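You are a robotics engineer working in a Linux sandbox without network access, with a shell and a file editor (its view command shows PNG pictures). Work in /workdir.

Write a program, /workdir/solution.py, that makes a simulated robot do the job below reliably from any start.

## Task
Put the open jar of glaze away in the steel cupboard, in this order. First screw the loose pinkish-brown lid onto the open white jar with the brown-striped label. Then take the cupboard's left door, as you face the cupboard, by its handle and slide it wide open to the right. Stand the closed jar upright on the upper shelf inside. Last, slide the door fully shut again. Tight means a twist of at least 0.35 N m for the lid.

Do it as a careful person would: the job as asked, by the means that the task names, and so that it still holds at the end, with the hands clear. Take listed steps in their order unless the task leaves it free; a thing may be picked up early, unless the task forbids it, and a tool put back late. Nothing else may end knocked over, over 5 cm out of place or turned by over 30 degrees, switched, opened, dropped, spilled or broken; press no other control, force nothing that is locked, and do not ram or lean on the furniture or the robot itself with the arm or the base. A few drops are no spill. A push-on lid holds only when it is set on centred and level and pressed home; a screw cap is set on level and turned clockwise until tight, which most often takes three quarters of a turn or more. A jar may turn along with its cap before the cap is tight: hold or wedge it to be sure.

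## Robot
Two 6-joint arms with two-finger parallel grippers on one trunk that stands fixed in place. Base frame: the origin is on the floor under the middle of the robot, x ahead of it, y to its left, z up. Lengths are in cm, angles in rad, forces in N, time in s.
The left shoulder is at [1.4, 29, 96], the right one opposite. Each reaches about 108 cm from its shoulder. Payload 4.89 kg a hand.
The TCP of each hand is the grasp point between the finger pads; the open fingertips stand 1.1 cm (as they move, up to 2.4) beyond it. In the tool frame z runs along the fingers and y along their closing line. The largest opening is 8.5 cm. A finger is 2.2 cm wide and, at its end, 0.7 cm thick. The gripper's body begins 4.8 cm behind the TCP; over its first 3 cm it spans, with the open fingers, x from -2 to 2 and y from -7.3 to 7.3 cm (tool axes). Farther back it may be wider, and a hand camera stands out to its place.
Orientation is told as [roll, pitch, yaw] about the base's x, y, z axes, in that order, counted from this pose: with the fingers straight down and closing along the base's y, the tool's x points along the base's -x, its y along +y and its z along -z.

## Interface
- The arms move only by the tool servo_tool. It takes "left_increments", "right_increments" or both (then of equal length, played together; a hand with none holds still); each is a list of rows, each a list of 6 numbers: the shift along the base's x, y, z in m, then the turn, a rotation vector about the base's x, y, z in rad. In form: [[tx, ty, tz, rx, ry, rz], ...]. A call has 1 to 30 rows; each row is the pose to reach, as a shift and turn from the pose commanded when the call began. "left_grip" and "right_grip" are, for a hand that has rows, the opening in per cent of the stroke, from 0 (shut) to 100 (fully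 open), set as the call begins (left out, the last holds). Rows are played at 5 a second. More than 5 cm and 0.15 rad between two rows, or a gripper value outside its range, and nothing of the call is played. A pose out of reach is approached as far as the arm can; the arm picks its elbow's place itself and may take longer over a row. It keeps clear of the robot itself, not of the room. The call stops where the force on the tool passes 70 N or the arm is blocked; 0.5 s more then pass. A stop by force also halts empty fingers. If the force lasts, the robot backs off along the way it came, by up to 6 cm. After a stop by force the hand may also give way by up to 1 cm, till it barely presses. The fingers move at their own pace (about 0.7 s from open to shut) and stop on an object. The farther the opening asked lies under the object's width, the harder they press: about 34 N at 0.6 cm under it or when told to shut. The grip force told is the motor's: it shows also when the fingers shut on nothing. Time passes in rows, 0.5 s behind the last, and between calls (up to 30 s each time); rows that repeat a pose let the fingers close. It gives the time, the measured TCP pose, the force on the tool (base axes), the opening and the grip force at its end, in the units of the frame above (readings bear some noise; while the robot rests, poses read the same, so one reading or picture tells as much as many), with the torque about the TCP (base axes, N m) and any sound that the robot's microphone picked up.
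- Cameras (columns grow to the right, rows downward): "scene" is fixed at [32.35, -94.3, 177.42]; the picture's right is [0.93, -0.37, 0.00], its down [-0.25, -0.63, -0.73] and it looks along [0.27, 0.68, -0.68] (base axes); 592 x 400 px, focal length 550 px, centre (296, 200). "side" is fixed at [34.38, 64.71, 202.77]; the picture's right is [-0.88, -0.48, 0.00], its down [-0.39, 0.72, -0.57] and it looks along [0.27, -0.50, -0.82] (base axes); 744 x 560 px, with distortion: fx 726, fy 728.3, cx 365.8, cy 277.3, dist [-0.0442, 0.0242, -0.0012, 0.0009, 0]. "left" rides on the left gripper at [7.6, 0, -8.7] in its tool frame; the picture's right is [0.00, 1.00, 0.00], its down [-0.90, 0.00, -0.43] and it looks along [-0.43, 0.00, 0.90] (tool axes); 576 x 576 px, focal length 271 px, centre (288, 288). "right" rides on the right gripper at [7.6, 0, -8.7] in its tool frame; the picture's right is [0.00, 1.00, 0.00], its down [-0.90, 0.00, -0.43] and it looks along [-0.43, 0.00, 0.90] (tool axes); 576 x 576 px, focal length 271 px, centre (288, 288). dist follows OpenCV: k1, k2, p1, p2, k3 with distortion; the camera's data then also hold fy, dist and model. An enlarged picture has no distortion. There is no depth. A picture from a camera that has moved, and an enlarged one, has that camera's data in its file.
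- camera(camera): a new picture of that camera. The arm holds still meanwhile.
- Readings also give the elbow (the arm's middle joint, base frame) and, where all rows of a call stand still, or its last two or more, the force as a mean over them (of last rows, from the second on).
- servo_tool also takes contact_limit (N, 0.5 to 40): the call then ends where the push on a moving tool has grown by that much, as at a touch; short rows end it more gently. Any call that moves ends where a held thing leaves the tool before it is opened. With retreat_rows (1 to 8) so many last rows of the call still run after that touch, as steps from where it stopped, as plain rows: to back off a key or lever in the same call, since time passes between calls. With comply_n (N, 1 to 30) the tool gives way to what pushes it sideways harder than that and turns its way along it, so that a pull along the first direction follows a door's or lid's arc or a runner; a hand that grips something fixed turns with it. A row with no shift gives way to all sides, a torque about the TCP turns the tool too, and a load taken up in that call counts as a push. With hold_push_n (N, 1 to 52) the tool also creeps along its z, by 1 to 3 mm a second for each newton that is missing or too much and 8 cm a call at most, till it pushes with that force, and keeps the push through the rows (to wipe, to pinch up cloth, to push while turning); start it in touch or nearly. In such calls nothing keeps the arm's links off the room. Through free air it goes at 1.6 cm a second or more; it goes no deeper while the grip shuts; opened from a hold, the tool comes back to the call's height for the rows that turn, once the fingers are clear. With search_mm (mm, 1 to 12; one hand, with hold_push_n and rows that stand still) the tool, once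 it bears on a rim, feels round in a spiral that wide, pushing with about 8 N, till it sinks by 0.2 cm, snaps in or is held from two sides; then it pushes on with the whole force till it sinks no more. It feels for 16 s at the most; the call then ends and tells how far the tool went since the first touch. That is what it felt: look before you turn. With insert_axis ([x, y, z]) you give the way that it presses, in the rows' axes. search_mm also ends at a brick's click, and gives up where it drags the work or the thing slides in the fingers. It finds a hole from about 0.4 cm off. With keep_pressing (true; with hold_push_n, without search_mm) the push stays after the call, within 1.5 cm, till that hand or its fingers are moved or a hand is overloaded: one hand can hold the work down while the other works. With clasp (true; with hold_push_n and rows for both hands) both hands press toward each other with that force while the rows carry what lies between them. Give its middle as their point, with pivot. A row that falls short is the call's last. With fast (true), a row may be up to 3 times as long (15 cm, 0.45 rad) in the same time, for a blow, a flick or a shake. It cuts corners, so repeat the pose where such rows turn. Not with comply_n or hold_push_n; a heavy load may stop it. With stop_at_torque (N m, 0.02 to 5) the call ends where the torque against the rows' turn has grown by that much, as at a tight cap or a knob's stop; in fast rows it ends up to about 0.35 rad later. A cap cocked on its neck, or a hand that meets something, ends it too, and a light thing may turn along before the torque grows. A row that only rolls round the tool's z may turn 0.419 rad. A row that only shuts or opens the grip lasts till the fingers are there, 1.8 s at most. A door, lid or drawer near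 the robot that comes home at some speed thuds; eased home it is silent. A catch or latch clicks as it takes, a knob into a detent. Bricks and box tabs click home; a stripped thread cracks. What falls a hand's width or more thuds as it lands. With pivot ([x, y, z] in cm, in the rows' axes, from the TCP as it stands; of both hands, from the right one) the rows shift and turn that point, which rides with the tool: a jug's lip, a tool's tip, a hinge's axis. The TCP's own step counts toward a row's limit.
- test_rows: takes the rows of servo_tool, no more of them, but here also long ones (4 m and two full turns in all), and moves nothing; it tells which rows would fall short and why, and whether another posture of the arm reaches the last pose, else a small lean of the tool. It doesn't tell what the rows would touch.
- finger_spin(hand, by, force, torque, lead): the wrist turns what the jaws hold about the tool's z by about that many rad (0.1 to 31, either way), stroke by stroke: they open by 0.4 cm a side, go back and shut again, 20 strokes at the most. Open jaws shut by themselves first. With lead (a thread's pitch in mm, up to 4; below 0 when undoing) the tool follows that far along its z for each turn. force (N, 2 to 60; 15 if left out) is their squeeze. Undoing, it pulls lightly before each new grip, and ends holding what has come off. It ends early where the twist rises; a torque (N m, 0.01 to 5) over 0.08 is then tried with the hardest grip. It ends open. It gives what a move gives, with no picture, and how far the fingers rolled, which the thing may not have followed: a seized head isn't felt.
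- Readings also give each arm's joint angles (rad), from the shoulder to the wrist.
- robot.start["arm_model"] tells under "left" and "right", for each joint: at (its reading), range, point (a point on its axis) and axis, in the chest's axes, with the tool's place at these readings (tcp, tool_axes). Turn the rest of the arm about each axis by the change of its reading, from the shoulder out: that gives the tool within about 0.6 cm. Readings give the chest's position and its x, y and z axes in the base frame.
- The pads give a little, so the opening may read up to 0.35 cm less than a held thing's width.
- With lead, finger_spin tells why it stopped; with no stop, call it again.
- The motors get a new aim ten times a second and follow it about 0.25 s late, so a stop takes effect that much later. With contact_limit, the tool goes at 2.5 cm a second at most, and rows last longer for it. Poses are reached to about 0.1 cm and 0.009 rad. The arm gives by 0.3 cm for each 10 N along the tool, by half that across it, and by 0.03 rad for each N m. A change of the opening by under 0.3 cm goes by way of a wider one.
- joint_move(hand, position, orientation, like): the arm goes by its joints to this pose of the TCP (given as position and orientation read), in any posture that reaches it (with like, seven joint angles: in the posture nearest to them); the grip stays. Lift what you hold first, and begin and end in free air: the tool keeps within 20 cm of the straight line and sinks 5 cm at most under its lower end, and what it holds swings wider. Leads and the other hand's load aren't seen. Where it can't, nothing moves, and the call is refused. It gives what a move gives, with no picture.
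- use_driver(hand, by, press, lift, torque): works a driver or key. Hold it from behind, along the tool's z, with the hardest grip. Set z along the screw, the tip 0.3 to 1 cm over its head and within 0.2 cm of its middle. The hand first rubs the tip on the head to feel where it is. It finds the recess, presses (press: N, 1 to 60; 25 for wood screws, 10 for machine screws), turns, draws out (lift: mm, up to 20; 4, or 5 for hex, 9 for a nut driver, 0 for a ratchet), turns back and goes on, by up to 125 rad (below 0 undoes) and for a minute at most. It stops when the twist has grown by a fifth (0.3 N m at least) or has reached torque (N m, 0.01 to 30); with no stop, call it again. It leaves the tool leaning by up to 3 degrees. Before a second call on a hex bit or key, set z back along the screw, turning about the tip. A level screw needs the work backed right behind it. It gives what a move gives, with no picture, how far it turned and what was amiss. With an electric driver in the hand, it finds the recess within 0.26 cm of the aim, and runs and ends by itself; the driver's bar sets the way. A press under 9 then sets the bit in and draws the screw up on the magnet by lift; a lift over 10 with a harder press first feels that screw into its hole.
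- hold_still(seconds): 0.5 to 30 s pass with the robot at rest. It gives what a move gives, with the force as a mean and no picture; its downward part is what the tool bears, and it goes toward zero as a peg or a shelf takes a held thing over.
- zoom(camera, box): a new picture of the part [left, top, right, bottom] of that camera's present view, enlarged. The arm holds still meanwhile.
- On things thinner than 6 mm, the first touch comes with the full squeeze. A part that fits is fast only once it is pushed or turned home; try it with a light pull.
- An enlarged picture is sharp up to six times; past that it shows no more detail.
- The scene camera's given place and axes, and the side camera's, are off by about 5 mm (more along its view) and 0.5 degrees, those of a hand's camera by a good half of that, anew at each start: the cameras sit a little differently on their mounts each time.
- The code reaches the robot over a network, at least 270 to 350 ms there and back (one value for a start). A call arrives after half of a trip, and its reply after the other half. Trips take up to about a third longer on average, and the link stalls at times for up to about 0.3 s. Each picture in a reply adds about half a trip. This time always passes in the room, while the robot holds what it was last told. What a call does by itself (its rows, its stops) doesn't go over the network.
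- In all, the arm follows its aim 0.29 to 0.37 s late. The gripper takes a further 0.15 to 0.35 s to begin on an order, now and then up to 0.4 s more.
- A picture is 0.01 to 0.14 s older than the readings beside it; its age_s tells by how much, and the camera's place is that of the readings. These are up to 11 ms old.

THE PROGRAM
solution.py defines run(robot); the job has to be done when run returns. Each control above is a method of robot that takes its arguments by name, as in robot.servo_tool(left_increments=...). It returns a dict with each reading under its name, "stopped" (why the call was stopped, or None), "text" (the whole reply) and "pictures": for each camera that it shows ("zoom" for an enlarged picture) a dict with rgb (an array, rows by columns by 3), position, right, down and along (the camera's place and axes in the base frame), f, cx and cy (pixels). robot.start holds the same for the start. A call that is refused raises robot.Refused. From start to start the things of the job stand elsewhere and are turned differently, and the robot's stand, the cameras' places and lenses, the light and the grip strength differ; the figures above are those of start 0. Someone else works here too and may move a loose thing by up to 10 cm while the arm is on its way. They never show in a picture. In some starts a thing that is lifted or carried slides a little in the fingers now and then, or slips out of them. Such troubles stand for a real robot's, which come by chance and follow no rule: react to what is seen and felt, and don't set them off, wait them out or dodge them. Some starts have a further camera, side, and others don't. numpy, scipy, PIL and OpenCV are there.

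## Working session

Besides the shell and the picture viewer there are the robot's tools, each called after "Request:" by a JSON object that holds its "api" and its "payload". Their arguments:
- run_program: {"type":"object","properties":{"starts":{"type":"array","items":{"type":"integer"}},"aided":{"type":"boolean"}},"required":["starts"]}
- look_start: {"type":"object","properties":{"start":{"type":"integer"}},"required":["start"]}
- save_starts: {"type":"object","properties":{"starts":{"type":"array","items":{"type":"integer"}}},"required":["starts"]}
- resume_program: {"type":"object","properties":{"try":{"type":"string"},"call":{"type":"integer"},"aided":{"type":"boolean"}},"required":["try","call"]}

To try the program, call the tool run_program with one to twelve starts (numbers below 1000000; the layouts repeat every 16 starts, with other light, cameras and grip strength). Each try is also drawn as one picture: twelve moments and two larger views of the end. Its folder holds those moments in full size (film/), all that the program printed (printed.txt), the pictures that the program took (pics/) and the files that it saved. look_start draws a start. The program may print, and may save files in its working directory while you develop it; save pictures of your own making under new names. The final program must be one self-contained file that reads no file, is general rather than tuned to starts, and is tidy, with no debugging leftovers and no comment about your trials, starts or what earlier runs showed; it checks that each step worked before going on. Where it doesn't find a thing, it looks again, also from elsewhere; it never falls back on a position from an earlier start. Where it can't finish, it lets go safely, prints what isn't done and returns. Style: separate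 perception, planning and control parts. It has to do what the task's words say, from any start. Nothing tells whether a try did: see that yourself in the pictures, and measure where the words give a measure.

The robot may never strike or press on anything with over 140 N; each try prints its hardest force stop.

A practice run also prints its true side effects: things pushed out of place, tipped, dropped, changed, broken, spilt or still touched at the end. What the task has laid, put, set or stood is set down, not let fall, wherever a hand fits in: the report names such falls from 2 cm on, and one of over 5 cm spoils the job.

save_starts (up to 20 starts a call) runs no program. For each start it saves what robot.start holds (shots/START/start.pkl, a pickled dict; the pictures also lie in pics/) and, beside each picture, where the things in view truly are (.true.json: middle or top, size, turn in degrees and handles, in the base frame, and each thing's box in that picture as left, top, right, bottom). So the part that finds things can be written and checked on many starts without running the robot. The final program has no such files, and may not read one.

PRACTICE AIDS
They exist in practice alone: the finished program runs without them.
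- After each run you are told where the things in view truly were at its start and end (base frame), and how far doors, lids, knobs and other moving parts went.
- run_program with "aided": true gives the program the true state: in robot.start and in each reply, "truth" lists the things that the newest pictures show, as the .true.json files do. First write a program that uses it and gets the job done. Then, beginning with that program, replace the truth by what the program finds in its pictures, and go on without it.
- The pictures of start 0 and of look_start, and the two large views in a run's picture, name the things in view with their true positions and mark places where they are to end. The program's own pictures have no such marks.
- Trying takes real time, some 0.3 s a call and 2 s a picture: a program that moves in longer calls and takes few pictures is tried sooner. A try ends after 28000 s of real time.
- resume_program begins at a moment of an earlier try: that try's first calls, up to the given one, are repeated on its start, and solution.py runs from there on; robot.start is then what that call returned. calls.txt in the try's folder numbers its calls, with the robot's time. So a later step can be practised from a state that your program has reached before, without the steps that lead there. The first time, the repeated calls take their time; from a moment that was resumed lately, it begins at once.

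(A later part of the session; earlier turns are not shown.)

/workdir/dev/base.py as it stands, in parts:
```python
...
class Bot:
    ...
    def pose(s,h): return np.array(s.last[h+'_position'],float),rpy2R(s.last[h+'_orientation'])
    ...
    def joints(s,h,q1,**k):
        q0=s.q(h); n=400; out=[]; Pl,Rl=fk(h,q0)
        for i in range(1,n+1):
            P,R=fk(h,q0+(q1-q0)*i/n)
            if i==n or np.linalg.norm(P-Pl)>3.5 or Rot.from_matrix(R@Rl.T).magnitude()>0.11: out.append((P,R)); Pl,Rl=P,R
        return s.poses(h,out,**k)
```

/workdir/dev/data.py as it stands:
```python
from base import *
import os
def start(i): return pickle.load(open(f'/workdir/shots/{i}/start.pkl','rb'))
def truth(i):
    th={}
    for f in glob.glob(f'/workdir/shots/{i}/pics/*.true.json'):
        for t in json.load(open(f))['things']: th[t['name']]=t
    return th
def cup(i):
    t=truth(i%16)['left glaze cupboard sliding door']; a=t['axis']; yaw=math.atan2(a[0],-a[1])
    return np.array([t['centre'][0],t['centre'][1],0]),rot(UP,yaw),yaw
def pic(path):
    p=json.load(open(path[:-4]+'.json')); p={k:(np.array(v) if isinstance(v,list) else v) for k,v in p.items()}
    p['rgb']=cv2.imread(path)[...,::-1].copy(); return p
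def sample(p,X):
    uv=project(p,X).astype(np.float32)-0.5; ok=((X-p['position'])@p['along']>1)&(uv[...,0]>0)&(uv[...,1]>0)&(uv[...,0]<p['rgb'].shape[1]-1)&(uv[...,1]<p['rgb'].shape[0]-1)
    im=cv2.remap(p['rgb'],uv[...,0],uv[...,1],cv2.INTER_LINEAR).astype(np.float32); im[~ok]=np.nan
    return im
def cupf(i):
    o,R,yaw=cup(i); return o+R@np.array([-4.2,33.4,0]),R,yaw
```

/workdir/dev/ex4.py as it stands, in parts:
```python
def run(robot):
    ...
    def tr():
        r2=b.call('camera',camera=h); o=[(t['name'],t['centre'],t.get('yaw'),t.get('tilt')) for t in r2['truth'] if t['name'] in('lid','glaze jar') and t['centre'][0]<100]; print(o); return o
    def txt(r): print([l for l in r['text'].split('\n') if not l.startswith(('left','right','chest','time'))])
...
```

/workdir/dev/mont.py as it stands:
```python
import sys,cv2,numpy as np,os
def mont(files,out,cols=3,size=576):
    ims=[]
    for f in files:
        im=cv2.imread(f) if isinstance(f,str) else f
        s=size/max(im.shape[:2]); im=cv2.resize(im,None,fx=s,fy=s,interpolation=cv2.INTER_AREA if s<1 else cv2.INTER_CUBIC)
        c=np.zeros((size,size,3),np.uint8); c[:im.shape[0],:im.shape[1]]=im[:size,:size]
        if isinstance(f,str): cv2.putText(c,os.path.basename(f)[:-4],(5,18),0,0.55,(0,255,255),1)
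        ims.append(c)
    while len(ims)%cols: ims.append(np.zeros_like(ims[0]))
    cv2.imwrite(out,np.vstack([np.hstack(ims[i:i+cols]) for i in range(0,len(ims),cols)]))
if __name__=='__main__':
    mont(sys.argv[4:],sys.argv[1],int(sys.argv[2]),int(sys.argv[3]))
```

View /workdir/view/m.png

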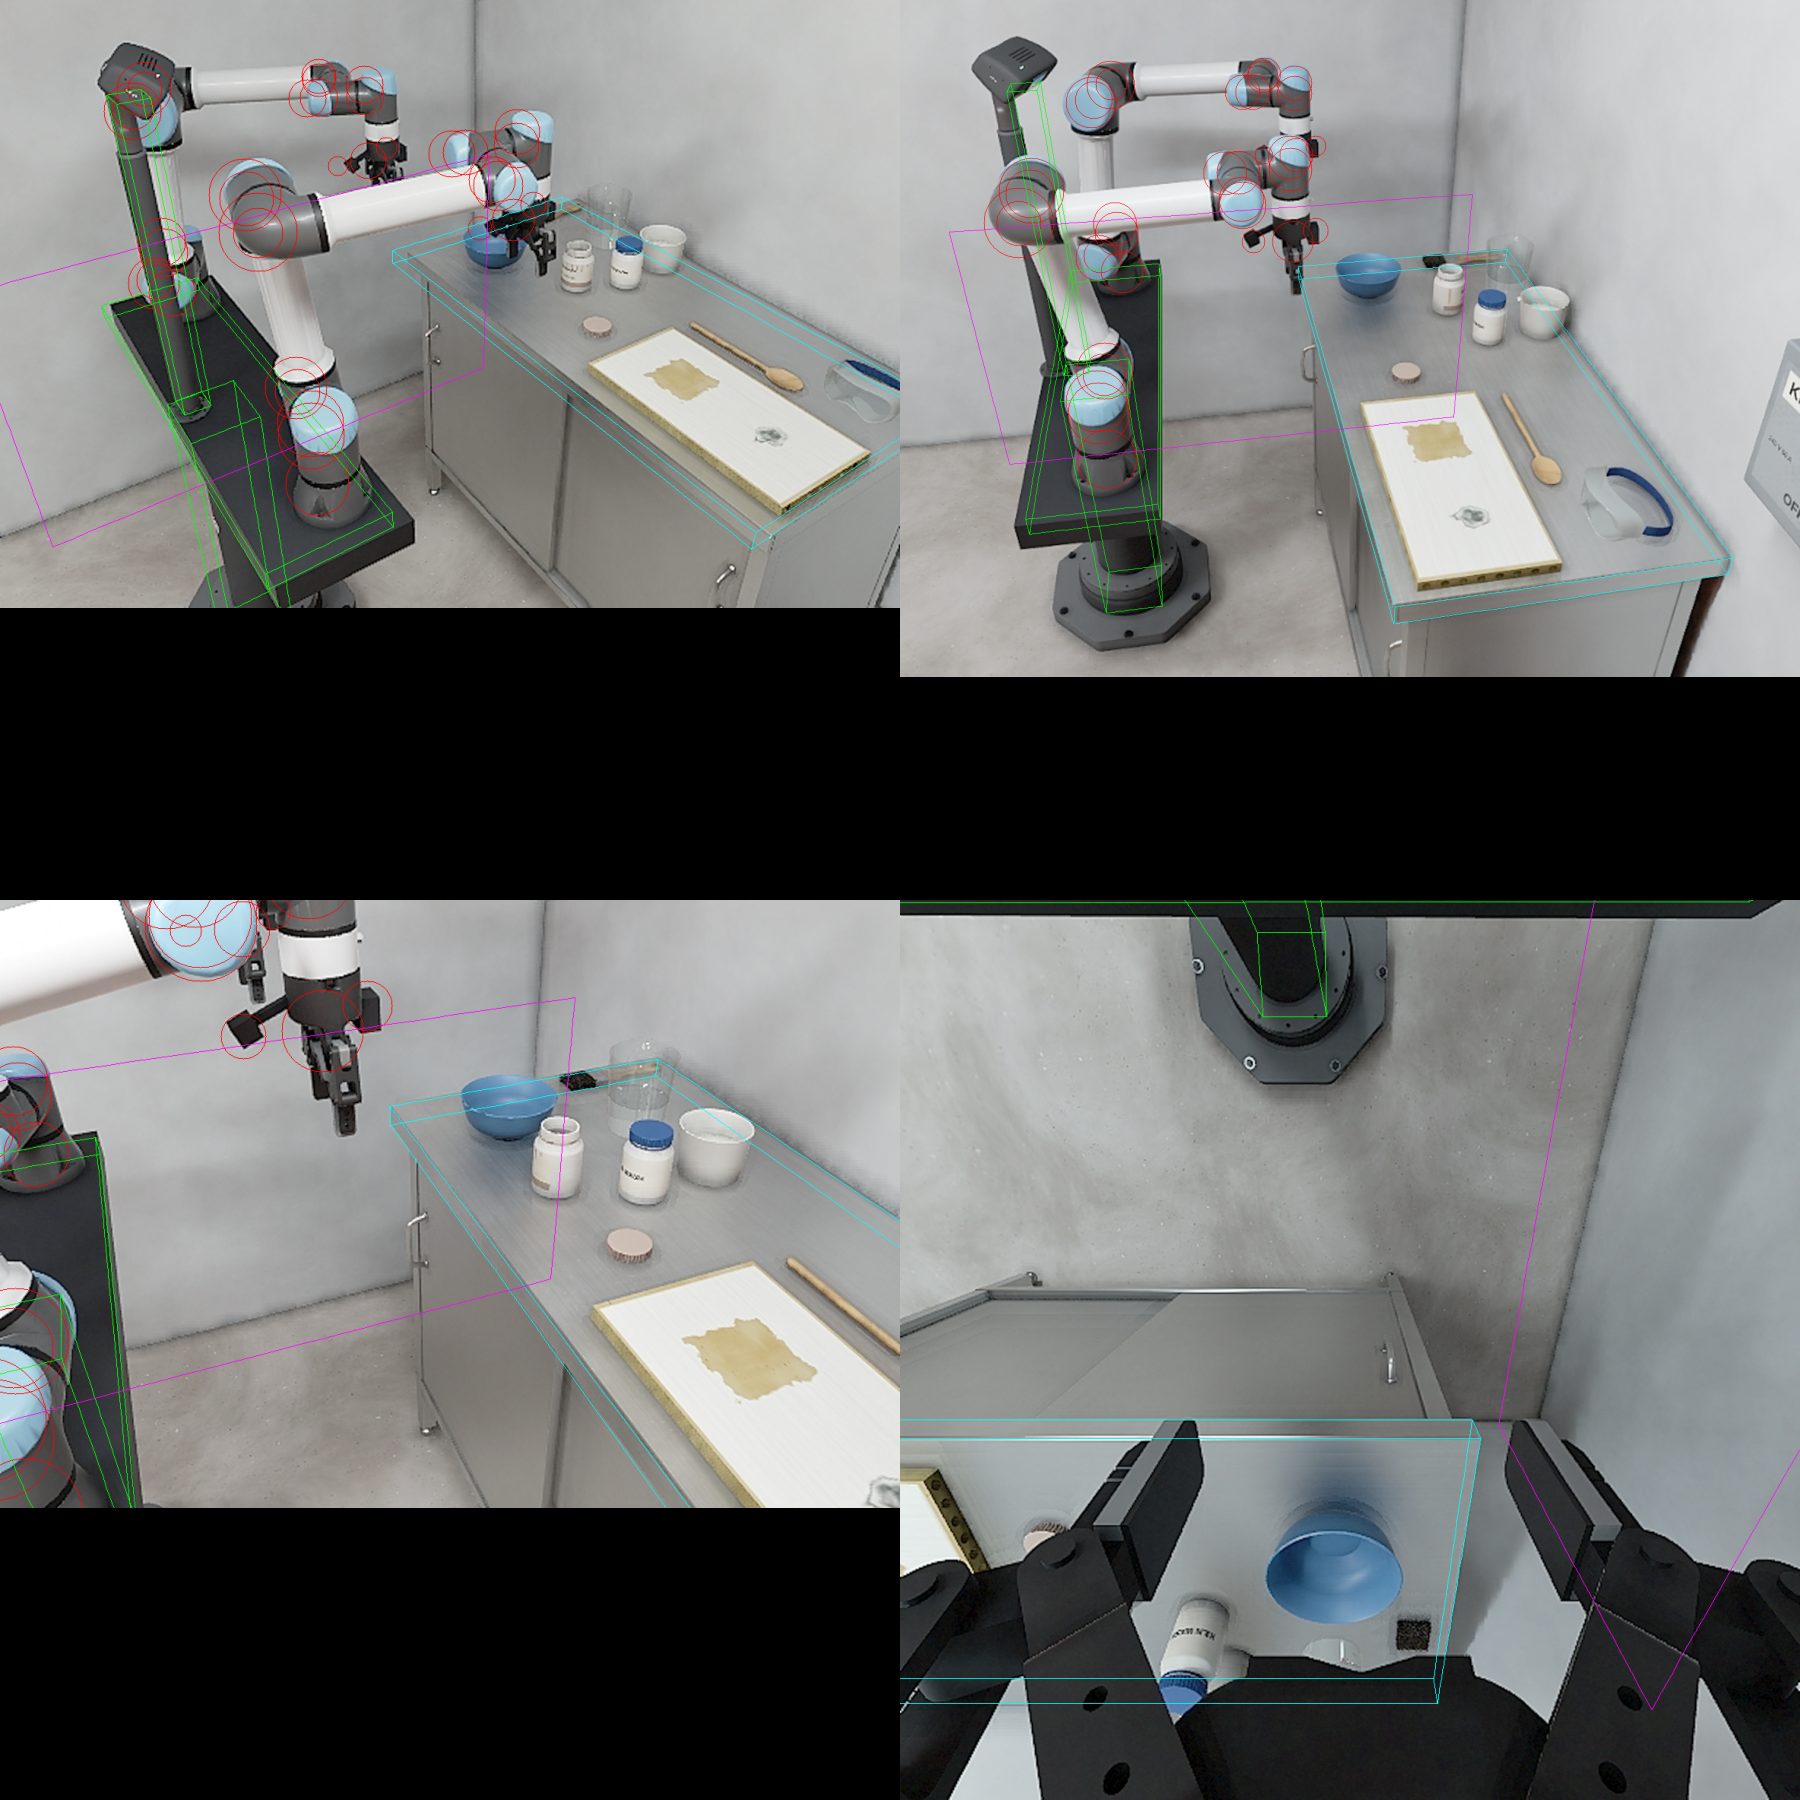

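```bash
cd /workdir/dev; cat > p0_head.py <<'EOF'
"""Screw the lid onto the glaze jar and put the jar away in the steel cupboard.

The program has four parts: perception (pictures to places), planning (places to
clear arm paths), control (paths to robot calls) and the job, which strings the
steps together and checks each one. Lengths are in cm and angles in rad.
"""

import itertools
import math
from dataclasses import dataclass, field, replace

import cv2
import numpy as np
from scipy import ndimage, optimize
from scipy.spatial.transform import Rotation

# ----------------------------------------------------------------------------
# Shapes of the things. The cupboard's axes start on the floor under the front
# left corner of its top: u runs into the cupboard, v to the left, z up.
# ----------------------------------------------------------------------------

TOP_Z = 90.0
TOP_DEPTH, TOP_WIDTH = 60.0, 120.0
APRON_Z = 86.0
LINTEL_Z = 84.0
FRONT_U = 3.0
POST_V = (-1.5, -5.0)
DOOR_WIDTH = 56.8
DOOR_TRAVEL = 44.0
HANDLE = np.array([-0.6, -9.0, 63.0])
HANDLE_RADIUS = 0.56
SHELF_U, SHELF_Z = 9.5, 55.0

JAR_RADIUS, JAR_HEIGHT = 3.78, 11.3
RIM_RADII = (2.66, 2.93)
LID_RADIUS, LID_HEIGHT = 3.2, 1.5
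CLOSED_HEIGHT = 11.62

FULL_OPENING = 8.5
UP = np.array([0.0, 0.0, 1.0])
FINGERS_DOWN = np.diag([-1.0, 1.0, -1.0])


class Unfinished(Exception):
    """The job cannot go on; the message says why."""


def turn(axis, angle):
    """The matrix of a turn about a unit axis."""
    return Rotation.from_rotvec(np.asarray(axis, float) * angle).as_matrix()


def turn_between(start, end):
    """The rotation vector, in base axes, that takes one orientation to another."""
    return Rotation.from_matrix(end @ start.T).as_rotvec()


def level(heading):
    """The level unit vector with this heading."""
    return np.array([math.cos(heading), math.sin(heading), 0.0])


def tool_axes(heading, pitch, roll=0.0):
    """Fingers along a heading, pitched down; with no roll the camera is on top."""
    z = math.cos(pitch) * level(heading) - math.sin(pitch) * UP
    x = math.sin(pitch) * level(heading) + math.cos(pitch) * UP
    return np.column_stack([x, np.cross(z, x), z]) @ turn(UP, roll)


def at_height(point, z):
    return np.array([point[0], point[1], z], float)


def fingertip_reach(opening):
    """How far the fingertips stand beyond the TCP at an opening."""
    link, spread = 5.715, 3.75
    side = spread - (FULL_OPENING - opening) / 2
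    return 1.1 + math.sqrt(link ** 2 - side ** 2) - math.sqrt(link ** 2 - spread ** 2)


@dataclass(frozen=True)
class Pose:
    """A place and the axes (columns) of a frame."""

    point: np.ndarray
    axes: np.ndarray

    def outer(self, points):
        return np.asarray(points, float) @ self.axes.T + self.point

    def inner(self, points):
        return (np.asarray(points, float) - self.point) @ self.axes

    def shifted(self, shift):
        return Pose(self.point + shift, self.axes)

    def backed(self, distance):
        return self.shifted(-distance * self.axes[:, 2])

    def turned(self, angle, centre):
        """This pose after a turn about the upright line through a point."""
        rotation = turn(UP, angle)
        return Pose(centre + rotation @ (self.point - centre), rotation @ self.axes)

    @property
    def heading(self):
        return math.atan2(self.axes[1, 0], self.axes[0, 0])


def floor_pose(x, y, heading):
    return Pose(np.array([x, y, 0.0]), turn(UP, heading))


def interpolate(poses, step=2.0, angle=0.1):
    """Straight lines through poses in short steps, without the first pose."""
    steps = []
    for start, end in zip(poses, poses[1:]):
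        shift, swing = end.point - start.point, turn_between(start.axes, end.axes)
        count = max(1, math.ceil(np.linalg.norm(shift) / step),
                    math.ceil(np.linalg.norm(swing) / angle))
        shares = np.arange(1, count + 1)[:, None] / count
        turns = Rotation.from_rotvec(shares * swing).as_matrix() @ start.axes
        steps += map(Pose, start.point + shares * shift, turns)
    return steps
EOF
cat > p2a_model.py <<'EOF'


# ----------------------------------------------------------------------------
# Planning: the arms' kinematics, the room's clearance and the choice of paths
# ----------------------------------------------------------------------------

UPPER_ARM, FOREARM, WRIST_SIDE, WRIST_LINK, HAND_LENGTH = 42.5, 39.2, 13.4, 10.0, 24.21
ELBOW, WRIST, ROLL = 2, 4, 5
WRIST_BEND = 0.35
WRIST_UNDER, WRIST_OVER = 1, -1


class Arm:
    """One arm's kinematics. The sign of the wrist joint names its posture."""

    def __init__(self, name, start):
        model = start["arm_model"][name]
        self.name = name
        self.side = math.copysign(1.0, model["axis"][0][2])
        self.base = np.add(start["chest position"], model["point"][0])
        ranges = np.delete(model["range"], 2, axis=0)
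        self.low, self.high = ranges[:, 0] + 0.1, ranges[:, 1] - 0.1
        self.low[ELBOW] += 0.07

    def links(self, joints):
        """The places and directions along the arm for rows of joint angles."""
        q = np.atleast_2d(joints)
        ahead, inward = self._plane(self.side * q[:, 0])

        def leaning(angle):
            return np.sin(angle)[:, None] * ahead + np.cos(angle)[:, None] * UP

        lean = q[:, 1] + q[:, 2] - q[:, 3] + math.pi / 2
        link = leaning(lean)
        elbow = self.base + UPPER_ARM * leaning(q[:, 1])
        wrist = elbow + FOREARM * leaning(q[:, 1] + q[:, 2])
        z = np.cos(q[:, 4:5]) * inward + np.sin(q[:, 4:5]) * leaning(lean + math.pi / 2)
        x = -np.cos(q[:, 5:6]) * link - np.sin(q[:, 5:6]) * self.side * np.cross(z, link)
        tcp = wrist + WRIST_SIDE * inward + WRIST_LINK * link + HAND_LENGTH * z
        return inward, elbow, wrist, link, tcp, np.stack([x, np.cross(z, x), z], axis=-1)

    def poses(self, joints):
        return list(map(Pose, *self.links(joints)[-2:]))

    def solve(self, poses, posture):
        """Joint angles for a run of poses, or None if the arm cannot follow it."""
        axes = np.array([pose.axes for pose in poses])
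        x, z = axes[:, :, 0], axes[:, :, 2]
        centre = np.array([pose.point for pose in poses]) - HAND_LENGTH * z - self.base
        distance = np.hypot(centre[:, 0], centre[:, 1])
        if distance.min() < WRIST_SIDE + 3.0:
            return None
        heading = (np.arctan2(centre[:, 1], centre[:, 0])
                   - self.side * np.arcsin(WRIST_SIDE / distance))
        ahead, inward = self._plane(heading)
        bend = posture * np.arccos(np.clip((z * inward).sum(1), -1, 1))
        lean = np.arctan2(posture * (z * ahead).sum(1), posture * z[:, 2]) - math.pi / 2
        link = np.sin(lean)[:, None] * ahead + np.cos(lean)[:, None] * UP
        wrist = centre - WRIST_LINK * link
        out, up = (wrist * ahead).sum(1), wrist[:, 2]
        cosine = (out ** 2 + up ** 2 - UPPER_ARM ** 2 - FOREARM ** 2) / (2 * UPPER_ARM * FOREARM)
        elbow = np.arccos(np.clip(cosine, -1, 1))
        shoulder = np.arctan2(out, up) - np.arctan2(FOREARM * np.sin(elbow),
                                                    UPPER_ARM + FOREARM * np.cos(elbow))
        pitch = (shoulder + elbow + math.pi / 2 - lean - self.low[3]) % math.tau + self.low[3]
        roll = np.arctan2(self.side * (np.cross(x, link) * z).sum(1), -(link * x).sum(1))
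        q = np.column_stack([self.side * heading, shoulder, elbow, pitch, bend, roll])
        smooth = len(q) < 2 or np.abs(np.diff(q, axis=0)).max() < 0.45
        return q if smooth and self.allows(q, posture) else None

    def allows(self, joints, posture):
        return bool(np.all(joints >= self.low) and np.all(joints <= self.high)
                    and np.all(posture * joints[..., WRIST] >= WRIST_BEND - 1e-6))

    def balls(self, joints, opening, load=()):
        """Balls that cover the arm, the hand and its load: centres and radii.

        The first UPPER_BALLS of them cover the upper arm and the last
        len(hand_balls(...)) + len(load) the hand.
        """
        inward, elbow, wrist, link, tcp, axes = self.links(joints)
        shoulder = self.base + 13.8 * inward
        corner = wrist + WRIST_SIDE * inward
        centre = corner + WRIST_LINK * link
        rods = [(shoulder + 0.25 * (elbow - self.base), elbow + 13.8 * inward, 5.2, 7),
                (elbow + 15.5 * inward, elbow + inward, 6.4, 4),
                (elbow + 0.7 * inward, wrist + 0.7 * inward, 4.4, 10),
                (wrist - 2.0 * inward, corner, 4.5, 5),
                (corner - 2.5 * link, centre, 4.5, 4),
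                (centre - 2.5 * axes[:, :, 2], tcp - 13.0 * axes[:, :, 2], 4.3, 5)]
        centres = [np.linspace(a, b, count, axis=1) for a, b, _, count in rods]
        radii = [np.full(count, radius) for _, _, radius, count in rods]
        hand = np.array(hand_balls(opening) + list(load))
        centres.append(tcp[:, None] + np.einsum("nij,kj->nki", axes, hand[:, :3]))
        return np.concatenate(centres, axis=1), np.concatenate(radii + [hand[:, 3]])

    def _plane(self, heading):
        cos, sin, zero = np.cos(heading), np.sin(heading), np.zeros_like(heading)
        return np.column_stack([cos, sin, zero]), self.side * np.column_stack([-sin, cos, zero])


UPPER_BALLS, FOREARM_BALLS, WRIST_BALLS, HAND_BALLS = (
    slice(0, 11), slice(11, 19), slice(26, 35), slice(35, None))


def hand_balls(opening):
    """Balls (x, y, z, radius) in tool axes that cover the gripper and its camera."""
    half, tip = opening / 2, fingertip_reach(opening)
    balls = [(0, 0, -9.8, 4.0), (7.9, 0, -10.2, 2.2), (5.0, 0, -11.5, 1.6), (-4.0, 0, -10.7, 2.3)]
    for side in (-1, 1):
        balls += [(0, side * (half + 0.3), tip - 1.0, 1.0), (0, side * (half + 0.7), tip - 2.7, 1.2),
                  (0, side * (half + 1.4), tip - 4.6, 1.6), (0, side * (half / 2 + 3.3), -6.3, 2.0),
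                  (0, side * 2.2, -6.9, 2.2)]
    return balls


def box_distance(points, low, high):
    """The distance of points from an upright box, negative inside it."""
    beyond = np.maximum(np.subtract(low, points), np.subtract(points, high))
    return np.linalg.norm(np.maximum(beyond, 0), axis=-1) + np.minimum(beyond.max(axis=-1), 0)


def post_distance(points, centre, radius, top):
    """The distance of points from an upright cylinder that reaches down to the floor."""
    out = np.linalg.norm(points[..., :2] - centre[:2], axis=-1) - radius
    up = points[..., 2] - top
    return np.hypot(np.maximum(out, 0), np.maximum(up, 0)) + np.minimum(np.maximum(out, up), 0)


class Clutter:
    """The distance from whatever stands on the cupboard's top, in its axes."""

    ORIGIN = np.array([-15.0, -TOP_WIDTH - 15.0, TOP_Z])
    SHAPE = (int(TOP_DEPTH) + 30, int(TOP_WIDTH) + 30, 40)

    def __init__(self, points):
        self.points = np.reshape(points, (-1, 3))
        heights = np.full(self.SHAPE[:2], -1.0)
        cells = np.round(self.points - self.ORIGIN).astype(int)
        np.maximum.at(heights, (cells[:, 0], cells[:, 1]), cells[:, 2])
        free = np.arange(self.SHAPE[2]) > heights[..., None]
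        self.grid = (np.full(self.SHAPE, 20.0) if free.all()
                     else ndimage.distance_transform_edt(free) - 0.3)

    def distance(self, points):
        index = points - self.ORIGIN
        inside = np.clip(index, 0, np.subtract(self.SHAPE, 1))
        near = ndimage.map_coordinates(self.grid, np.moveaxis(inside, -1, 0), order=1)
        return np.hypot(np.maximum(near, 0), np.linalg.norm(index - inside, axis=-1))


@dataclass(frozen=True)
class Room:
    """Everything that an arm has to keep clear of."""

    cupboard: Pose
    clutter: Clutter
    jar: np.ndarray = None
    lid: np.ndarray = None
    door: float = 0.0
    handle: bool = True
    parked: dict = field(default_factory=dict)

    def distance(self, points):
        """The distance of base-frame points from the furniture and the things on it."""
        local = self.cupboard.inner(points)
        left, right = POST_V[0], -TOP_WIDTH - POST_V[0]
        boxes = [((0, -TOP_WIDTH, APRON_Z), (TOP_DEPTH, 0, TOP_Z)),
                 ((FRONT_U - 1, right, LINTEL_Z), (TOP_DEPTH, left, APRON_Z)),
                 ((FRONT_U, POST_V[1], 0), (TOP_DEPTH, left, APRON_Z)),
                 ((FRONT_U, right, 0), (TOP_DEPTH, POST_V[1] - self.door, APRON_Z)),
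                 ((FRONT_U, right, 0), (TOP_DEPTH, left, SHELF_Z))]
        bars = [-TOP_WIDTH - HANDLE[1]] + [HANDLE[1] - self.door] * self.handle
        boxes += [((HANDLE[0] - 0.7, v - 1, HANDLE[2] - 7), (FRONT_U, v + 1, HANDLE[2] + 7))
                  for v in bars]
        gaps = [box_distance(local, *box) for box in boxes]
        gaps += [self.clutter.distance(local), TOP_DEPTH - local[..., 0], 55.0 - local[..., 1]]
        if self.jar is not None:
            gaps.append(post_distance(points, self.jar, JAR_RADIUS, self.jar[2] + CLOSED_HEIGHT))
        if self.lid is not None:
            gaps.append(post_distance(points, self.lid, LID_RADIUS, self.lid[2] + LID_HEIGHT))
        return np.min(gaps, axis=0)

    def clearance(self, arm, joints, opening=FULL_OPENING, load=()):
        """For each row of joint angles, the least gap to the room and the robot itself."""
        centres, radii = arm.balls(joints, opening, load)
        stand = [box_distance(centres, (-13, -57, 73), (17, 57, 80)),
                 post_distance(centres, np.zeros(2), 8.0, 80.0),
                 post_distance(centres, np.array([-8.0, 0.0]), 4.0, 150.0),
                 np.linalg.norm(centres - (-4.0, 0.0, 155.0), axis=-1) - 10.0]
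        gaps = [(np.min(stand + [self.distance(centres)], axis=0) - radii).min(axis=1)]
        own = slice(WRIST_BALLS.start, None)
        base = post_distance(centres[:, own], arm.base, 7.0, arm.base[2] + 8.0)
        gaps.append((base - radii[own]).min(axis=1))
        gaps.append(ball_gap(centres[:, own], radii[own], centres[:, UPPER_BALLS], radii[UPPER_BALLS]))
        gaps.append(ball_gap(centres[:, HAND_BALLS], radii[HAND_BALLS],
                             centres[:, FOREARM_BALLS], radii[FOREARM_BALLS]) + 1.5)
        for other, at in self.parked.items():
            if other is not arm:
                gaps.append(ball_gap(centres, radii, *other.balls(at, FULL_OPENING)) - 2.0)
        return np.min(gaps, axis=0)


def ball_gap(centres, radii, others, other_radii):
    """The least gap between two sets of balls, for each row of them."""
    squares = ((centres ** 2).sum(-1)[:, :, None] + (others ** 2).sum(-1)[:, None]
               - 2 * centres @ np.swapaxes(others, 1, 2))
    return (np.sqrt(np.maximum(squares, 0)) - radii[:, None] - other_radii).min(axis=(1, 2))
EOF
cat > devlib.py <<'EOF'
import sys,os,glob,time
import data
from data import start,truth,cupf
def load(*parts):
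    src=''.join(open('/workdir/dev/'+p).read() for p in parts)
    import types; m=types.ModuleType('sol'); sys.modules['sol']=m; exec(compile(src,'sol','exec'),m.__dict__); return m
def fake_clutter(np):
    pts=[]
    for u,v,r,z in [(16,-18,8.5,97.1),(33,-48.6,3.8,101.6),(47,-46.6,5.8,98.5),(43,-30.6,6,104.5)]:
        for a in np.arange(0,6.3,0.08): pts.append((u+r*np.cos(a),v+r*np.sin(a),z))
    for u in np.arange(5,30.1,1):
        for v in np.arange(-118,-67.9,1): pts.append((u,v,92.5))
    return np.array(pts)
EOF
cat > t4.py <<'EOF'
from devlib import *
S=load('p0_head.py','p2a_model.py'); globals().update(vars(S))
PARK=np.array([-0.9,-0.5,1.7,1.2,1.571,0])
for i in range(16):
    s=start(i); o,R,yaw=cupf(i); C=Pose(o,R); jar=at_height(truth(i)['glaze jar']['centre'],90)
    arms=[Arm(n,s) for n in ('left','right')]
    room=Room(C,Clutter(fake_clutter(np)),parked={a:PARK for a in arms})
    out=f'{i} jarC {np.round(C.inner(jar)[:2],1)}'
    for a in arms:
        out+=f' || {a.name} park {room.clearance(a,PARK)[0]:.0f}'
        for post in (-1,1):
            best=(-9,0,0)
            for h in np.arange(-0.75,0.76,0.15):
                for p in (0,0.2,0.4):
                    A=tool_axes(yaw+h,p,0 if post<0 else math.pi); ps=[Pose(C.outer(HANDLE),A),Pose(C.outer(HANDLE-[0,44,0]),A)]
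                    q=a.solve(interpolate([ps[0].backed(10)]+ps+[ps[1].backed(8)]),post)
                    if q is not None: best=max(best,(round(min(replace(room,handle=False).clearance(a,q,5).min(),2.5)-abs(h)*.5+min(q[:,2].min(),0.8),1),round(h,2),p))
            out+=f' door{post} {[float(x) for x in best]}'
        best=(-9,0,0,0)
        for h in np.arange(-0.75,0.76,0.15):
            for p in (0.15,0.3,0.45):
              for v in (-20,-27,-34):
                A=tool_axes(yaw+h,p); ps=[Pose(C.outer(x),A) for x in ([-9,v,99],[-9,v,63],[16,v,63],[16,v,61])]
                q=a.solve(interpolate(ps),-1)
                if q is not None: best=max(best,(round(min(replace(room,door=44).clearance(a,q).min(),4)-abs(h)*.5+min(q[:,2].min(),0.8),1),round(h,2),p,v))
        out+=f' shelf {[float(x) for x in best]}'
    print(out)
EOF
time python3 t4.py
```

```text
0 jarC [ 16.5 -44.9] || left park 11 door-1 [2.0, 0.0, 0.0] door1 [2.2, 0.0, 0.4] shelf [2.1, 0.15, 0.15, -20.0] || right park 11 door-1 [2.2, 0.0, 0.0] door1 [2.3, 0.0, 0.4] shelf [2.1, 0.0, 0.15, -27.0]
1 jarC [  4.9 -51.4] || left park 11 door-1 [0.4, -0.45, 0.0] door1 [-9.0, 0.0, 0.0] shelf [1.6, -0.3, 0.15, -20.0] || right park 11 door-1 [2.0, 0.0, 0.0] door1 [2.1, 0.0, 0.4] shelf [1.8, 0.15, 0.15, -27.0]
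2 jarC [ 22.7 -37.4] || left park 11 door-1 [2.3, 0.0, 0.4] door1 [0.3, -0.75, 0.4] shelf [1.6, 0.45, 0.15, -34.0] || right park 11 door-1 [-9.0, 0.0, 0.0] door1 [-9.0, 0.0, 0.0] shelf [-9.0, 0.0, 0.0, 0.0]
3 jarC [ 19.  -46.6] || left park 11 door-1 [-9.0, 0.0, 0.0] door1 [-9.0, 0.0, 0.0] shelf [0.8, -0.45, 0.15, -20.0] || right park 11 door-1 [2.3, 0.0, 0.0] door1 [2.3, 0.0, 0.4] shelf [2.1, 0.0, 0.15, -34.0]
4 jarC [  5.6 -43.3] || left park 11 door-1 [1.0, -0.3, 0.0] door1 [1.0, -0.3, 0.4] shelf [2.0, -0.15, 0.15, -27.0] || right park 11 door-1 [2.3, 0.0, 0.0] door1 [2.3, 0.0, 0.4] shelf [2.1, 0.15, 0.15, -27.0]
5 jarC [  4. -46.] || left park 11 door-1 [2.0, 0.0, 0.0] door1 [2.2, 0.0, 0.4] shelf [2.1, 0.15, 0.15, -20.0] || right park 11 door-1 [2.2, 0.0, 0.0] door1 [2.3, 0.0, 0.4] shelf [2.1, 0.0, 0.15, -27.0]
6 jarC [  8.  -33.1] || left park 11 door-1 [1.4, -0.15, 0.0] door1 [1.5, -0.15, 0.4] shelf [2.1, 0.15, 0.15, -20.0] || right park 11 door-1 [2.3, 0.0, 0.4] door1 [2.3, 0.0, 0.4] shelf [2.1, 0.15, 0.15, -20.0]
7 jarC [ 27.9 -50.8] || left park 11 door-1 [1.7, -0.15, 0.4] door1 [1.6, 0.15, 0.4] shelf [0.6, -0.45, 0.15, -20.0] || right park 11 door-1 [1.9, 0.15, 0.4] door1 [1.0, -0.45, 0.4] shelf [0.1, 0.3, 0.15, -34.0]
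8 jarC [ 10.6 -42.9] || left park 11 door-1 [1.0, -0.3, 0.0] door1 [1.0, -0.3, 0.4] shelf [2.0, -0.15, 0.15, -27.0] || right park 11 door-1 [2.3, 0.0, 0.0] door1 [2.3, 0.0, 0.4] shelf [2.1, 0.15, 0.15, -27.0]
9 jarC [ 15.  -38.3] || left park 11 door-1 [1.4, -0.15, 0.0] door1 [1.5, -0.15, 0.4] shelf [2.1, 0.15, 0.15, -20.0] || right park 11 door-1 [2.3, 0.0, 0.4] door1 [2.3, 0.0, 0.4] shelf [2.1, 0.15, 0.15, -20.0]
10 jarC [  8.  -39.6] || left park 11 door-1 [1.4, -0.15, 0.0] door1 [1.5, -0.15, 0.4] shelf [2.1, 0.15, 0.15, -20.0] || right park 11 door-1 [2.3, 0.0, 0.4] door1 [2.3, 0.0, 0.4] shelf [2.1, 0.15, 0.15, -20.0]
11 jarC [  5.1 -59.4] || left park 11 door-1 [2.3, 0.0, 0.0] door1 [1.9, 0.15, 0.4] shelf [1.8, -0.3, 0.15, -20.0] || right park 11 door-1 [2.3, 0.0, 0.4] door1 [1.4, -0.3, 0.4] shelf [1.6, -0.15, 0.15, -20.0]
12 jarC [ 34.1 -30.1] || left park 11 door-1 [1.7, -0.15, 0.4] door1 [1.6, 0.15, 0.4] shelf [0.6, -0.45, 0.15, -20.0] || right park 11 door-1 [1.9, 0.15, 0.4] door1 [1.0, -0.45, 0.4] shelf [0.1, 0.3, 0.15, -34.0]
13 jarC [  3.  -54.6] || left park 11 door-1 [1.8, 0.0, 0.0] door1 [1.9, 0.0, 0.4] shelf [2.1, 0.15, 0.15, -20.0] || right park 11 door-1 [2.0, 0.0, 0.0] door1 [2.1, 0.0, 0.4] shelf [1.9, 0.15, 0.15, -27.0]
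14 jarC [ 25.8 -39.3] || left park 11 door-1 [1.4, -0.15, 0.0] door1 [1.6, -0.15, 0.4] shelf [1.9, 0.0, 0.15, -34.0] || right park 11 door-1 [2.3, 0.0, 0.4] door1 [1.0, -0.45, 0.4] shelf [1.8, 0.15, 0.15, -27.0]
15 jarC [  5.4 -32.8] || left park 11 door-1 [0.1, -0.6, 0.0] door1 [-9.0, 0.0, 0.0] shelf [1.7, 0.15, 0.15, -20.0] || right park 11 door-1 [2.3, 0.0, 0.4] door1 [2.3, 0.0, 0.4] shelf [2.1, 0.15, 0.15, -27.0]
real	0m10.604s
user	0m10.121s
sys	0m0.275s
```

```bash
cd /workdir/dev; python3 - <<'EOF'
s=open('p2a_model.py').read()
s=s.replace('''    def allows(self, joints, posture):
        return bool(np.all(joints >= self.low) and np.all(joints <= self.high)
                    and np.all(posture * joints[..., WRIST] >= WRIST_BEND - 1e-6))
''','''    def allows(self, joints, posture):
        """Whether joint angles lie within the ranges and away from the singular poses."""
        q = np.atleast_2d(joints)
        out = (UPPER_ARM * np.sin(q[:, 1]) + FOREARM * np.sin(q[:, 1] + q[:, 2])
               + WRIST_LINK * np.cos(q[:, 1] + q[:, 2] - q[:, 3]))
        return bool(np.all(q >= self.low) and np.all(q <= self.high) and np.all(out > 12.0)
                    and np.all(posture * q[:, WRIST] >= WRIST_BEND - 1e-6))
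''')
s=s.replace('''        """Balls that cover the arm, the hand and its load: centres and radii.

        The first UPPER_BALLS of them cover the upper arm and the last
        len(hand_balls(...)) + len(load) the hand.
        """
''','''        """Balls that cover the arm, the hand and its load: centres and radii."""
''')
s=s.replace('''                 ((FRONT_U, right, 0), (TOP_DEPTH, left, SHELF_Z))]
''','''                 ((FRONT_U, right, 0), (TOP_DEPTH, left, SHELF_Z)),
                 ((-300, -300, 0), (TOP_DEPTH, -TOP_WIDTH - 35, TOP_Z + 10))]
''')
open('p2a_model.py','w').write(s)
EOF
cat > p2b_route.py <<'EOF'


REST = np.array([-0.9, -0.5, 1.7, 1.2, math.pi / 2, 0.0])
JOINT_WEIGHTS = np.array([1.0, 1.0, 0.7, 0.4, 0.35, 0.15])


def posture_of(joints):
    return WRIST_UNDER if joints[WRIST] > 0 else WRIST_OVER


def joint_distance(first, second):
    return np.linalg.norm((first - second) * JOINT_WEIGHTS, axis=-1)


def joint_line(start, end, step=0.025):
    return np.linspace(start, end, 2 + int(joint_distance(start, end) / step))


class Router:
    """Finds clear ways through an arm's joint space."""

    MARGIN = 4.0

    def __init__(self, room, arm, opening=FULL_OPENING):
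        self.room, self.arm, self.opening = room, arm, opening
        self.random = np.random.default_rng(0)
        self.ends = []

    def route(self, start, goal):
        """Legs of joint angles from start to goal; the wrist flips between two legs."""
        start = np.clip(start, self.arm.low, self.arm.high)
        self.ends = [(end, self._gaps(end)[0]) for end in (start, goal)]
        if posture_of(start) == posture_of(goal):
            choices = [[(start, goal)]]
        else:
            choices = [[(start, before), (after, goal)] for before, after in self._flips(start, goal)]
        for attempts in (0, 400):
            for ends in choices:
                legs = [self._leg(*pair, attempts) for pair in ends]
                if all(leg is not None for leg in legs):
                    return legs
        return None

    def _gaps(self, joints):
        return self.room.clearance(self.arm, joints, self.opening)

    def _clear(self, start, end):
        """Whether a straight joint move keeps the margin, which is less near a tight end."""
        line = joint_line(start, end)
        if not self.arm.allows(line, posture_of(start)):
            return False
        needed = np.full(len(line), self.MARGIN)
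        for joints, gap in self.ends:
            needed = np.minimum(needed, gap - 0.3 + 8.0 * joint_distance(line, joints))
        return bool(np.all(self._gaps(line) >= needed))

    def _flips(self, start, goal, count=12):
        """Pairs of joint angles, well in the clear, on both sides of the straight wrist."""
        spread = np.array([0.5, 0.4, 0.5, 0.6, 0.0, 0.3]) * self.random.random((300, 1))
        before = (start + goal) / 2 + spread * self.random.normal(size=(300, 6)) * 1.5
        before[:, WRIST] = posture_of(start) * (WRIST_BEND + 0.05)
        before = before[np.argsort(joint_distance(before, start) + joint_distance(before, goal))]
        pairs = ((joints, joints * [1, 1, 1, 1, -1, 1]) for joints in before
                 if self.arm.allows(joints, posture_of(start)) and joints[ELBOW] > 0.6)
        clear = (pair for pair in pairs if self._gaps(np.linspace(*pair, 4)).min() > 2 * self.MARGIN)
        return list(itertools.islice(clear, count))

    def _leg(self, start, goal, attempts):
        """Corners of a way in one posture: two trees grow toward each other."""
        if self._clear(start, goal):
            return [start, goal]
        trees = [[[start]], [[goal]]]
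        for attempt in range(attempts):
            grown, other = trees[attempt % 2], trees[1 - attempt % 2]
            aim = (start + (goal - start) * self.random.random()
                   + self.random.normal(size=6) * (0.3 + attempt / attempts))
            branch = min(grown, key=lambda way: joint_distance(way[-1], aim))
            corner = branch[-1] + (aim - branch[-1]) * min(1.0, 0.4 / joint_distance(branch[-1], aim))
            if not self._clear(branch[-1], corner):
                continue
            grown.append(branch + [corner])
            meeting = min(other, key=lambda way: joint_distance(way[-1], corner))
            if self._clear(corner, meeting[-1]):
                way = grown[-1] + meeting[::-1]
                return self._shortened(way[::-1] if attempt % 2 else way)
        return None

    def _shortened(self, way):
        for _ in range(40):
            if len(way) < 3:
                break
            i, j = sorted(self.random.choice(len(way) - 1, 2, replace=False))
            first, second = (way[k] + (way[k + 1] - way[k]) * self.random.random() for k in (i, j))
            if self._clear(first, second):
                way = way[:i + 1] + [first, second] + way[j + 1:]
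        return way


def survey_poses(cupboard, v, back=0.0):
    """Four poses in front of the top from which the hand camera sees it around v."""
    axes = tool_axes(cupboard.heading, 0.98, math.pi)
    places = [(-3, v - 13, 129), (-3, v, 129), (-3, v + 13, 129), (3, v + 4, 120)]
    return [Pose(cupboard.outer(np.subtract(place, (back, 0, back / 2))), axes) for place in places]
EOF
cat > p3_control.py <<'EOF'


# ----------------------------------------------------------------------------
# Control: paths become robot calls
# ----------------------------------------------------------------------------

class Body:
    """The link to the robot and its latest readings."""

    def __init__(self, robot):
        self.robot = robot
        self.readings = dict(robot.start)

    def call(self, control, **arguments):
        reply = getattr(self.robot, control)(**arguments)
        self.readings.update(reply)
        return reply

    def picture(self, camera):
        return self.call("camera", camera=camera)["pictures"][camera]

    def enlarged(self, camera, box):
        return self.call("zoom", camera=camera, box=[int(edge) for edge in box])["pictures"]["zoom"]


class Hand:
    """Moves one arm and reads its senses."""

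    ROWS = 30

    def __init__(self, body, arm):
        self.body, self.arm, self.name = body, arm, arm.name
        self.aim = self.pose

    def _reading(self, name):
        return np.array(self.body.readings[f"{self.name}_{name}"], float)

    @property
    def pose(self):
        axes = Rotation.from_euler("xyz", self._reading("orientation")).as_matrix() @ FINGERS_DOWN
        return Pose(self._reading("position"), axes)

    @property
    def joints(self):
        return np.delete(self._reading("joint angles"), 2)

    @property
    def force(self):
        return self._reading("wrist_force")

    @property
    def torque(self):
        return self._reading("wrist_torque")

    @property
    def opening(self):
        return float(self._reading("width"))

    def play(self, poses, opening=None, **options):
        """Take the tool through poses, one a row; give the reason if it was stopped."""
        if opening is not None:
            options[f"{self.name}_grip"] = float(np.clip(100 * opening / FULL_OPENING, 0, 100))
        for first in range(0, len(poses), self.ROWS):
            part = poses[first:first + self.ROWS]
            options[f"{self.name}_increments"] = [
                [*((pose.point - self.aim.point) / 100).tolist(),
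                 *turn_between(self.aim.axes, pose.axes).tolist()] for pose in part]
            stopped = self.body.call("servo_tool", **options)["stopped"]
            self.aim = self.pose if stopped else part[-1]
            if stopped:
                return stopped
        return None

    def glide(self, poses, step=3.0, angle=0.11, **options):
        """Move in straight lines through poses."""
        return self.play(interpolate([self.aim, *poses], step, angle), **options)

    def set_opening(self, opening):
        return self.play([self.aim] * 4, opening=opening)

    def follow(self, legs):
        """Move along the legs of a route; give the reason if it was stopped."""
        for number, leg in enumerate(legs):
            stopped = self._flip(leg[0]) if number else None
            stopped = stopped or self.play(self._rows(leg))
            if stopped:
                return stopped
        return None

    def _rows(self, corners):
        joints = np.concatenate([joint_line(*pair, 0.004) for pair in zip(corners, corners[1:])])
        poses = self.arm.poses(joints)
        points = np.array([pose.point for pose in poses])
        axes = Rotation.from_matrix([pose.axes for pose in poses])
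        shares = np.max([np.linalg.norm(np.diff(points, axis=0), axis=1) / 3.8,
                         (axes[1:] * axes[:-1].inv()).magnitude() / 0.11,
                         np.abs(np.diff(joints, axis=0)).max(axis=1) / 0.14], axis=0)
        rows = np.searchsorted(np.cumsum(shares), np.arange(1, shares.sum()))
        return interpolate([self.aim, poses[0]]) + [poses[row] for row in rows] + poses[-1:]

    def _flip(self, joints):
        pose = self.arm.poses(joints)[0]
        angles = Rotation.from_matrix(pose.axes @ FINGERS_DOWN).as_euler("xyz")
        reply = self.body.call("joint_move", hand=self.name, position=pose.point.tolist(),
                               orientation=angles.tolist(), like=np.insert(joints, 2, 0.0).tolist())
        self.aim = self.pose if reply["stopped"] else pose
        return reply["stopped"]
EOF
cat > ex5.py <<'EOF'
def run(robot):
    import pickle, time
    body=Body(robot); arms={n:Arm(n,robot.start) for n in ('left','right')}; hands={n:Hand(body,a) for n,a in arms.items()}
    door=[t for t in robot.start['truth'] if 'door' in t['name']][0]; jar=at_height([t for t in robot.start['truth'] if t['name']=='glaze jar'][0]['centre'],90)
    yaw=math.atan2(door['axis'][0],-door['axis'][1]); R=turn(UP,yaw); C=Pose(at_height(door['centre'],0)+R@[-4.2,33.4,0],R)
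    lid=C.outer([17,-57,90])
    tall=np.array([(u,v,105) for u in range(2,60) for v in range(-119,0)])
    def room(): return Room(C,Clutter(tall),parked={arms[n]:hands[n].joints for n in arms})
    def go(h,q):
        t=time.time(); legs=Router(room(),h.arm).route(h.joints,q); print('route',[len(l) for l in legs],round(time.time()-t,2),h.follow(legs),np.round(h.joints-q,3),body.readings['time'])
    w=min(arms,key=lambda n:np.linalg.norm(arms[n].base-C.outer([0,-45,96]))); h=hands[w]; o=hands['left' if w=='right' else 'right']
    go(o,REST)
    log=[]
    def shot(tag):
        p=body.picture(w); log.append((tag,p,h.pose.point,h.pose.axes,h.opening,body.readings['truth']))
    ps=survey_poses(C,-45)
    go(h,h.arm.solve(ps[:1],1)[0]); shot('survey')
    for p in ps[1:]: print(h.glide([p])); shot('survey')
    for tag,X in (('lid',lid),('jar',jar)):
        for hd in (0.0,2.0):
            for pitch in np.arange(math.pi/2,0.9,-0.1):
                A=turn(level(yaw+math.pi/2),pitch-math.pi/2)@turn(UP,yaw+hd)@FINGERS_DOWN
                q=h.arm.solve([Pose(at_height(X,109.5)+A[:,0]*-2,A)],1)
                if q is not None: go(h,q[0]); shot(tag); break
    for hd in (0,0.3,-0.3,0.5):
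        A=tool_axes(yaw+hd,0.3); q=h.arm.solve([Pose(at_height(jar,108.5),A).backed(14)],-1)
        if q is not None and room().clearance(h.arm,q)[0]>1: go(h,q[0]); shot('side'); break
    for hd,p in ((0,0.15),(0,0.4),(0.3,0.4),(-0.3,0.4)):
        A=tool_axes(yaw+hd,p); q=h.arm.solve([Pose(C.outer(HANDLE),A).backed(9)],-1)
        if q is not None and room().clearance(h.arm,q)[0]>2: go(h,q[0]); shot('door'); break
    pickle.dump((robot.start,w,log),open('log.pkl','wb'))
EOF
cat p0_head.py p2a_model.py p2b_route.py p3_control.py ex5.py > ../solution.py; head -4 ../runs/007_start5/printed.txt | cut -c1-300
```

```text
 right t 54.8 P [74.09, -15.92, 102.17] O [0.014, 0.009, -2.396] F [1.0, 3.5, 29.5] T [-0.02, 0.02, 0.18] w 6.45 g 31.5 q [0.183, 0.562, 0.0, 1.157, 1.733, 1.578, 2.578] stop None
unload right t 56.7 P [74.07, -16.03, 102.19] O [0.013, 0.005, -2.4] F [1.5, 0.3, 2.7] T [-0.01, -0.27, 0.07] w 6.45 g 31.9 q [0.182, 0.56, 0.0, 1.157, 1.728, 1.58, 2.583] stop None
[]
 right t 59.5 P [74.07, -16.04, 102.19] O [0.016, 0.005, -2.402] F [0.9, 0.8, -0.2] T [0.01, -0.01, 0.0] w 7.84 g 0.1 q [0.183, 0.56, 0.0, 1.159, 1.731, 1.581, 2.585] stop None
```

Request:
{"api": "run_program", "payload": {"starts": [7,2], "aided": true}}

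```text
start 7: the program ran to its end; ended at 48 s after 21 calls; force stops 0; side effects: none; picture: runs/009_start7/film.png
truly, at the start (base frame, cm): glaze jar middle [82.9, -25.8, 95.6], turned -99.0 degrees; left glaze cupboard sliding door middle [59.2, -8.4, 52.8], slid to 0.0 (shut 0.0, open 44.0); lid middle [72.0, -32.0, 90.7], turned -180.0 degrees
truly, at the end (base frame, cm): glaze jar middle [82.9, -25.8, 95.6], turned -99.0 degrees; left glaze cupboard sliding door middle [59.2, -8.4, 52.8], slid to 0.0 (shut 0.0, open 44.0); lid middle [72.0, -32.0, 90.7], turned -180.0 degrees; lid middle [92.9, -20.0, 100.9], turned -90.0 degrees; kiln wash jar middle [92.9, -20.0, 95.6], turned -90.0 degrees; rinsing bowl middle [71.0, 7.0, 93.6], turned -180.0 degrees; kiln wash pot middle [106.9, -18.0, 94.3], turned 180.0 degrees; measuring jug middle [103.0, -2.0, 97.2], turned -120.0 degrees
truly, parts that move: left glaze cupboard sliding door slides from 0 (shut) to 440 (open) mm: 0 at the start, 0 to 0 on the way, 0 at the end
route [2] 0.06 None [-0.004 -0.001 -0.002 -0.006 -0.005 -0.005] 4.3
route [2] 0.04 None [0.004 0.004 0.    0.001 0.007 0.005] 6.7
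None
None
None
route [2] 0.03 None [-0.002 -0.    -0.004 -0.007 -0.004 -0.002] 17.3
route [8] 0.11 None [ 0.     0.001  0.003  0.004 -0.002 -0.004] 22.9
route [10] 0.16 None [-0.    -0.002  0.005  0.006  0.    -0.002] 28.6
route [8] 0.1 None [ 0.001  0.    -0.001 -0.     0.    -0.001] 34.1
route [10, 2] 0.2 None [-0.002 -0.     0.006  0.005  0.002  0.006] 46.9

start 2: the program ran to its end; ended at 56 s after 24 calls; force stops 0; side effects: none; picture: runs/009_start2/film.png
truly, at the start (base frame, cm): glaze jar middle [63.7, 88.6, 95.6], turned 62.0 degrees; left glaze cupboard sliding door middle [47.8, 78.3, 52.8], slid to 0.0 (shut 0.0, open 44.0); rinsing bowl middle [45.2, 97.6, 93.6], turned -135.0 degrees
truly, at the end (base frame, cm): glaze jar middle [63.7, 88.6, 95.6], turned 62.0 degrees; left glaze cupboard sliding door middle [47.8, 78.3, 52.8], slid to 0.0 (shut 0.0, open 44.0); rinsing bowl middle [45.2, 97.6, 93.6], turned -135.0 degrees
truly, parts that move: left glaze cupboard sliding door slides from 0 (shut) to 440 (open) mm: 0 at the start, 0 to 0 on the way, 0 at the end
route [2] 0.06 None [-0.001 -0.004  0.003  0.004 -0.004 -0.002] 4.5
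route [2] 0.03 None [ 0.006  0.005 -0.009 -0.008  0.005  0.01 ] 8.8
None
None
None
route [2] 0.04 None [ 0.003  0.004 -0.01  -0.008  0.005  0.007] 18.9
route [8] 0.1 None [ 0.001 -0.001  0.004  0.004  0.     0.005] 24.5
route [8] 0.11 None [ 0.    -0.002  0.004  0.002 -0.002  0.002] 29.9
route [7] 0.12 None [-0.001 -0.006  0.009  0.007 -0.005  0.003] 35.4
route [10, 2] 0.19 None [ 0.001 -0.003 -0.001 -0.001  0.001  0.   ] 45.9
route [9] 0.36 None [ 0.003 -0.003  0.002  0.004 -0.003  0.002] 54.9
```

```bash
cd /workdir; ls dev runs runs/009_start7 runs/009_start2; cd runs; python3 /workdir/dev/mont.py /workdir/view/m.png 4 440 $(ls 009_start7/pics/*_right.png | tail -n +2) $(ls 009_start2/pics/*_left.png | sed -n '3p;5p;6p;8p;10p;11p;12p')
```

```text
dev:
base.py
data.py
devlib.py
ex1.py
ex2.py
ex3.py
ex4.py
ex5.py
mont.py
p0_head.py
p2a_model.py
p2b_route.py
p3_control.py
t1.py
t2.py
t3.py
t4.py

runs:
002_start2
003_start0
004_start5
005_start5
006_start5
007_start5
008_start5
009_start2
009_start7

runs/009_start2:
calls.txt
film
film.png
log.pkl
pics
printed.txt
solution.py

runs/009_start7:
calls.txt
film
film.png
log.pkl
pics
printed.txt
solution.py
```

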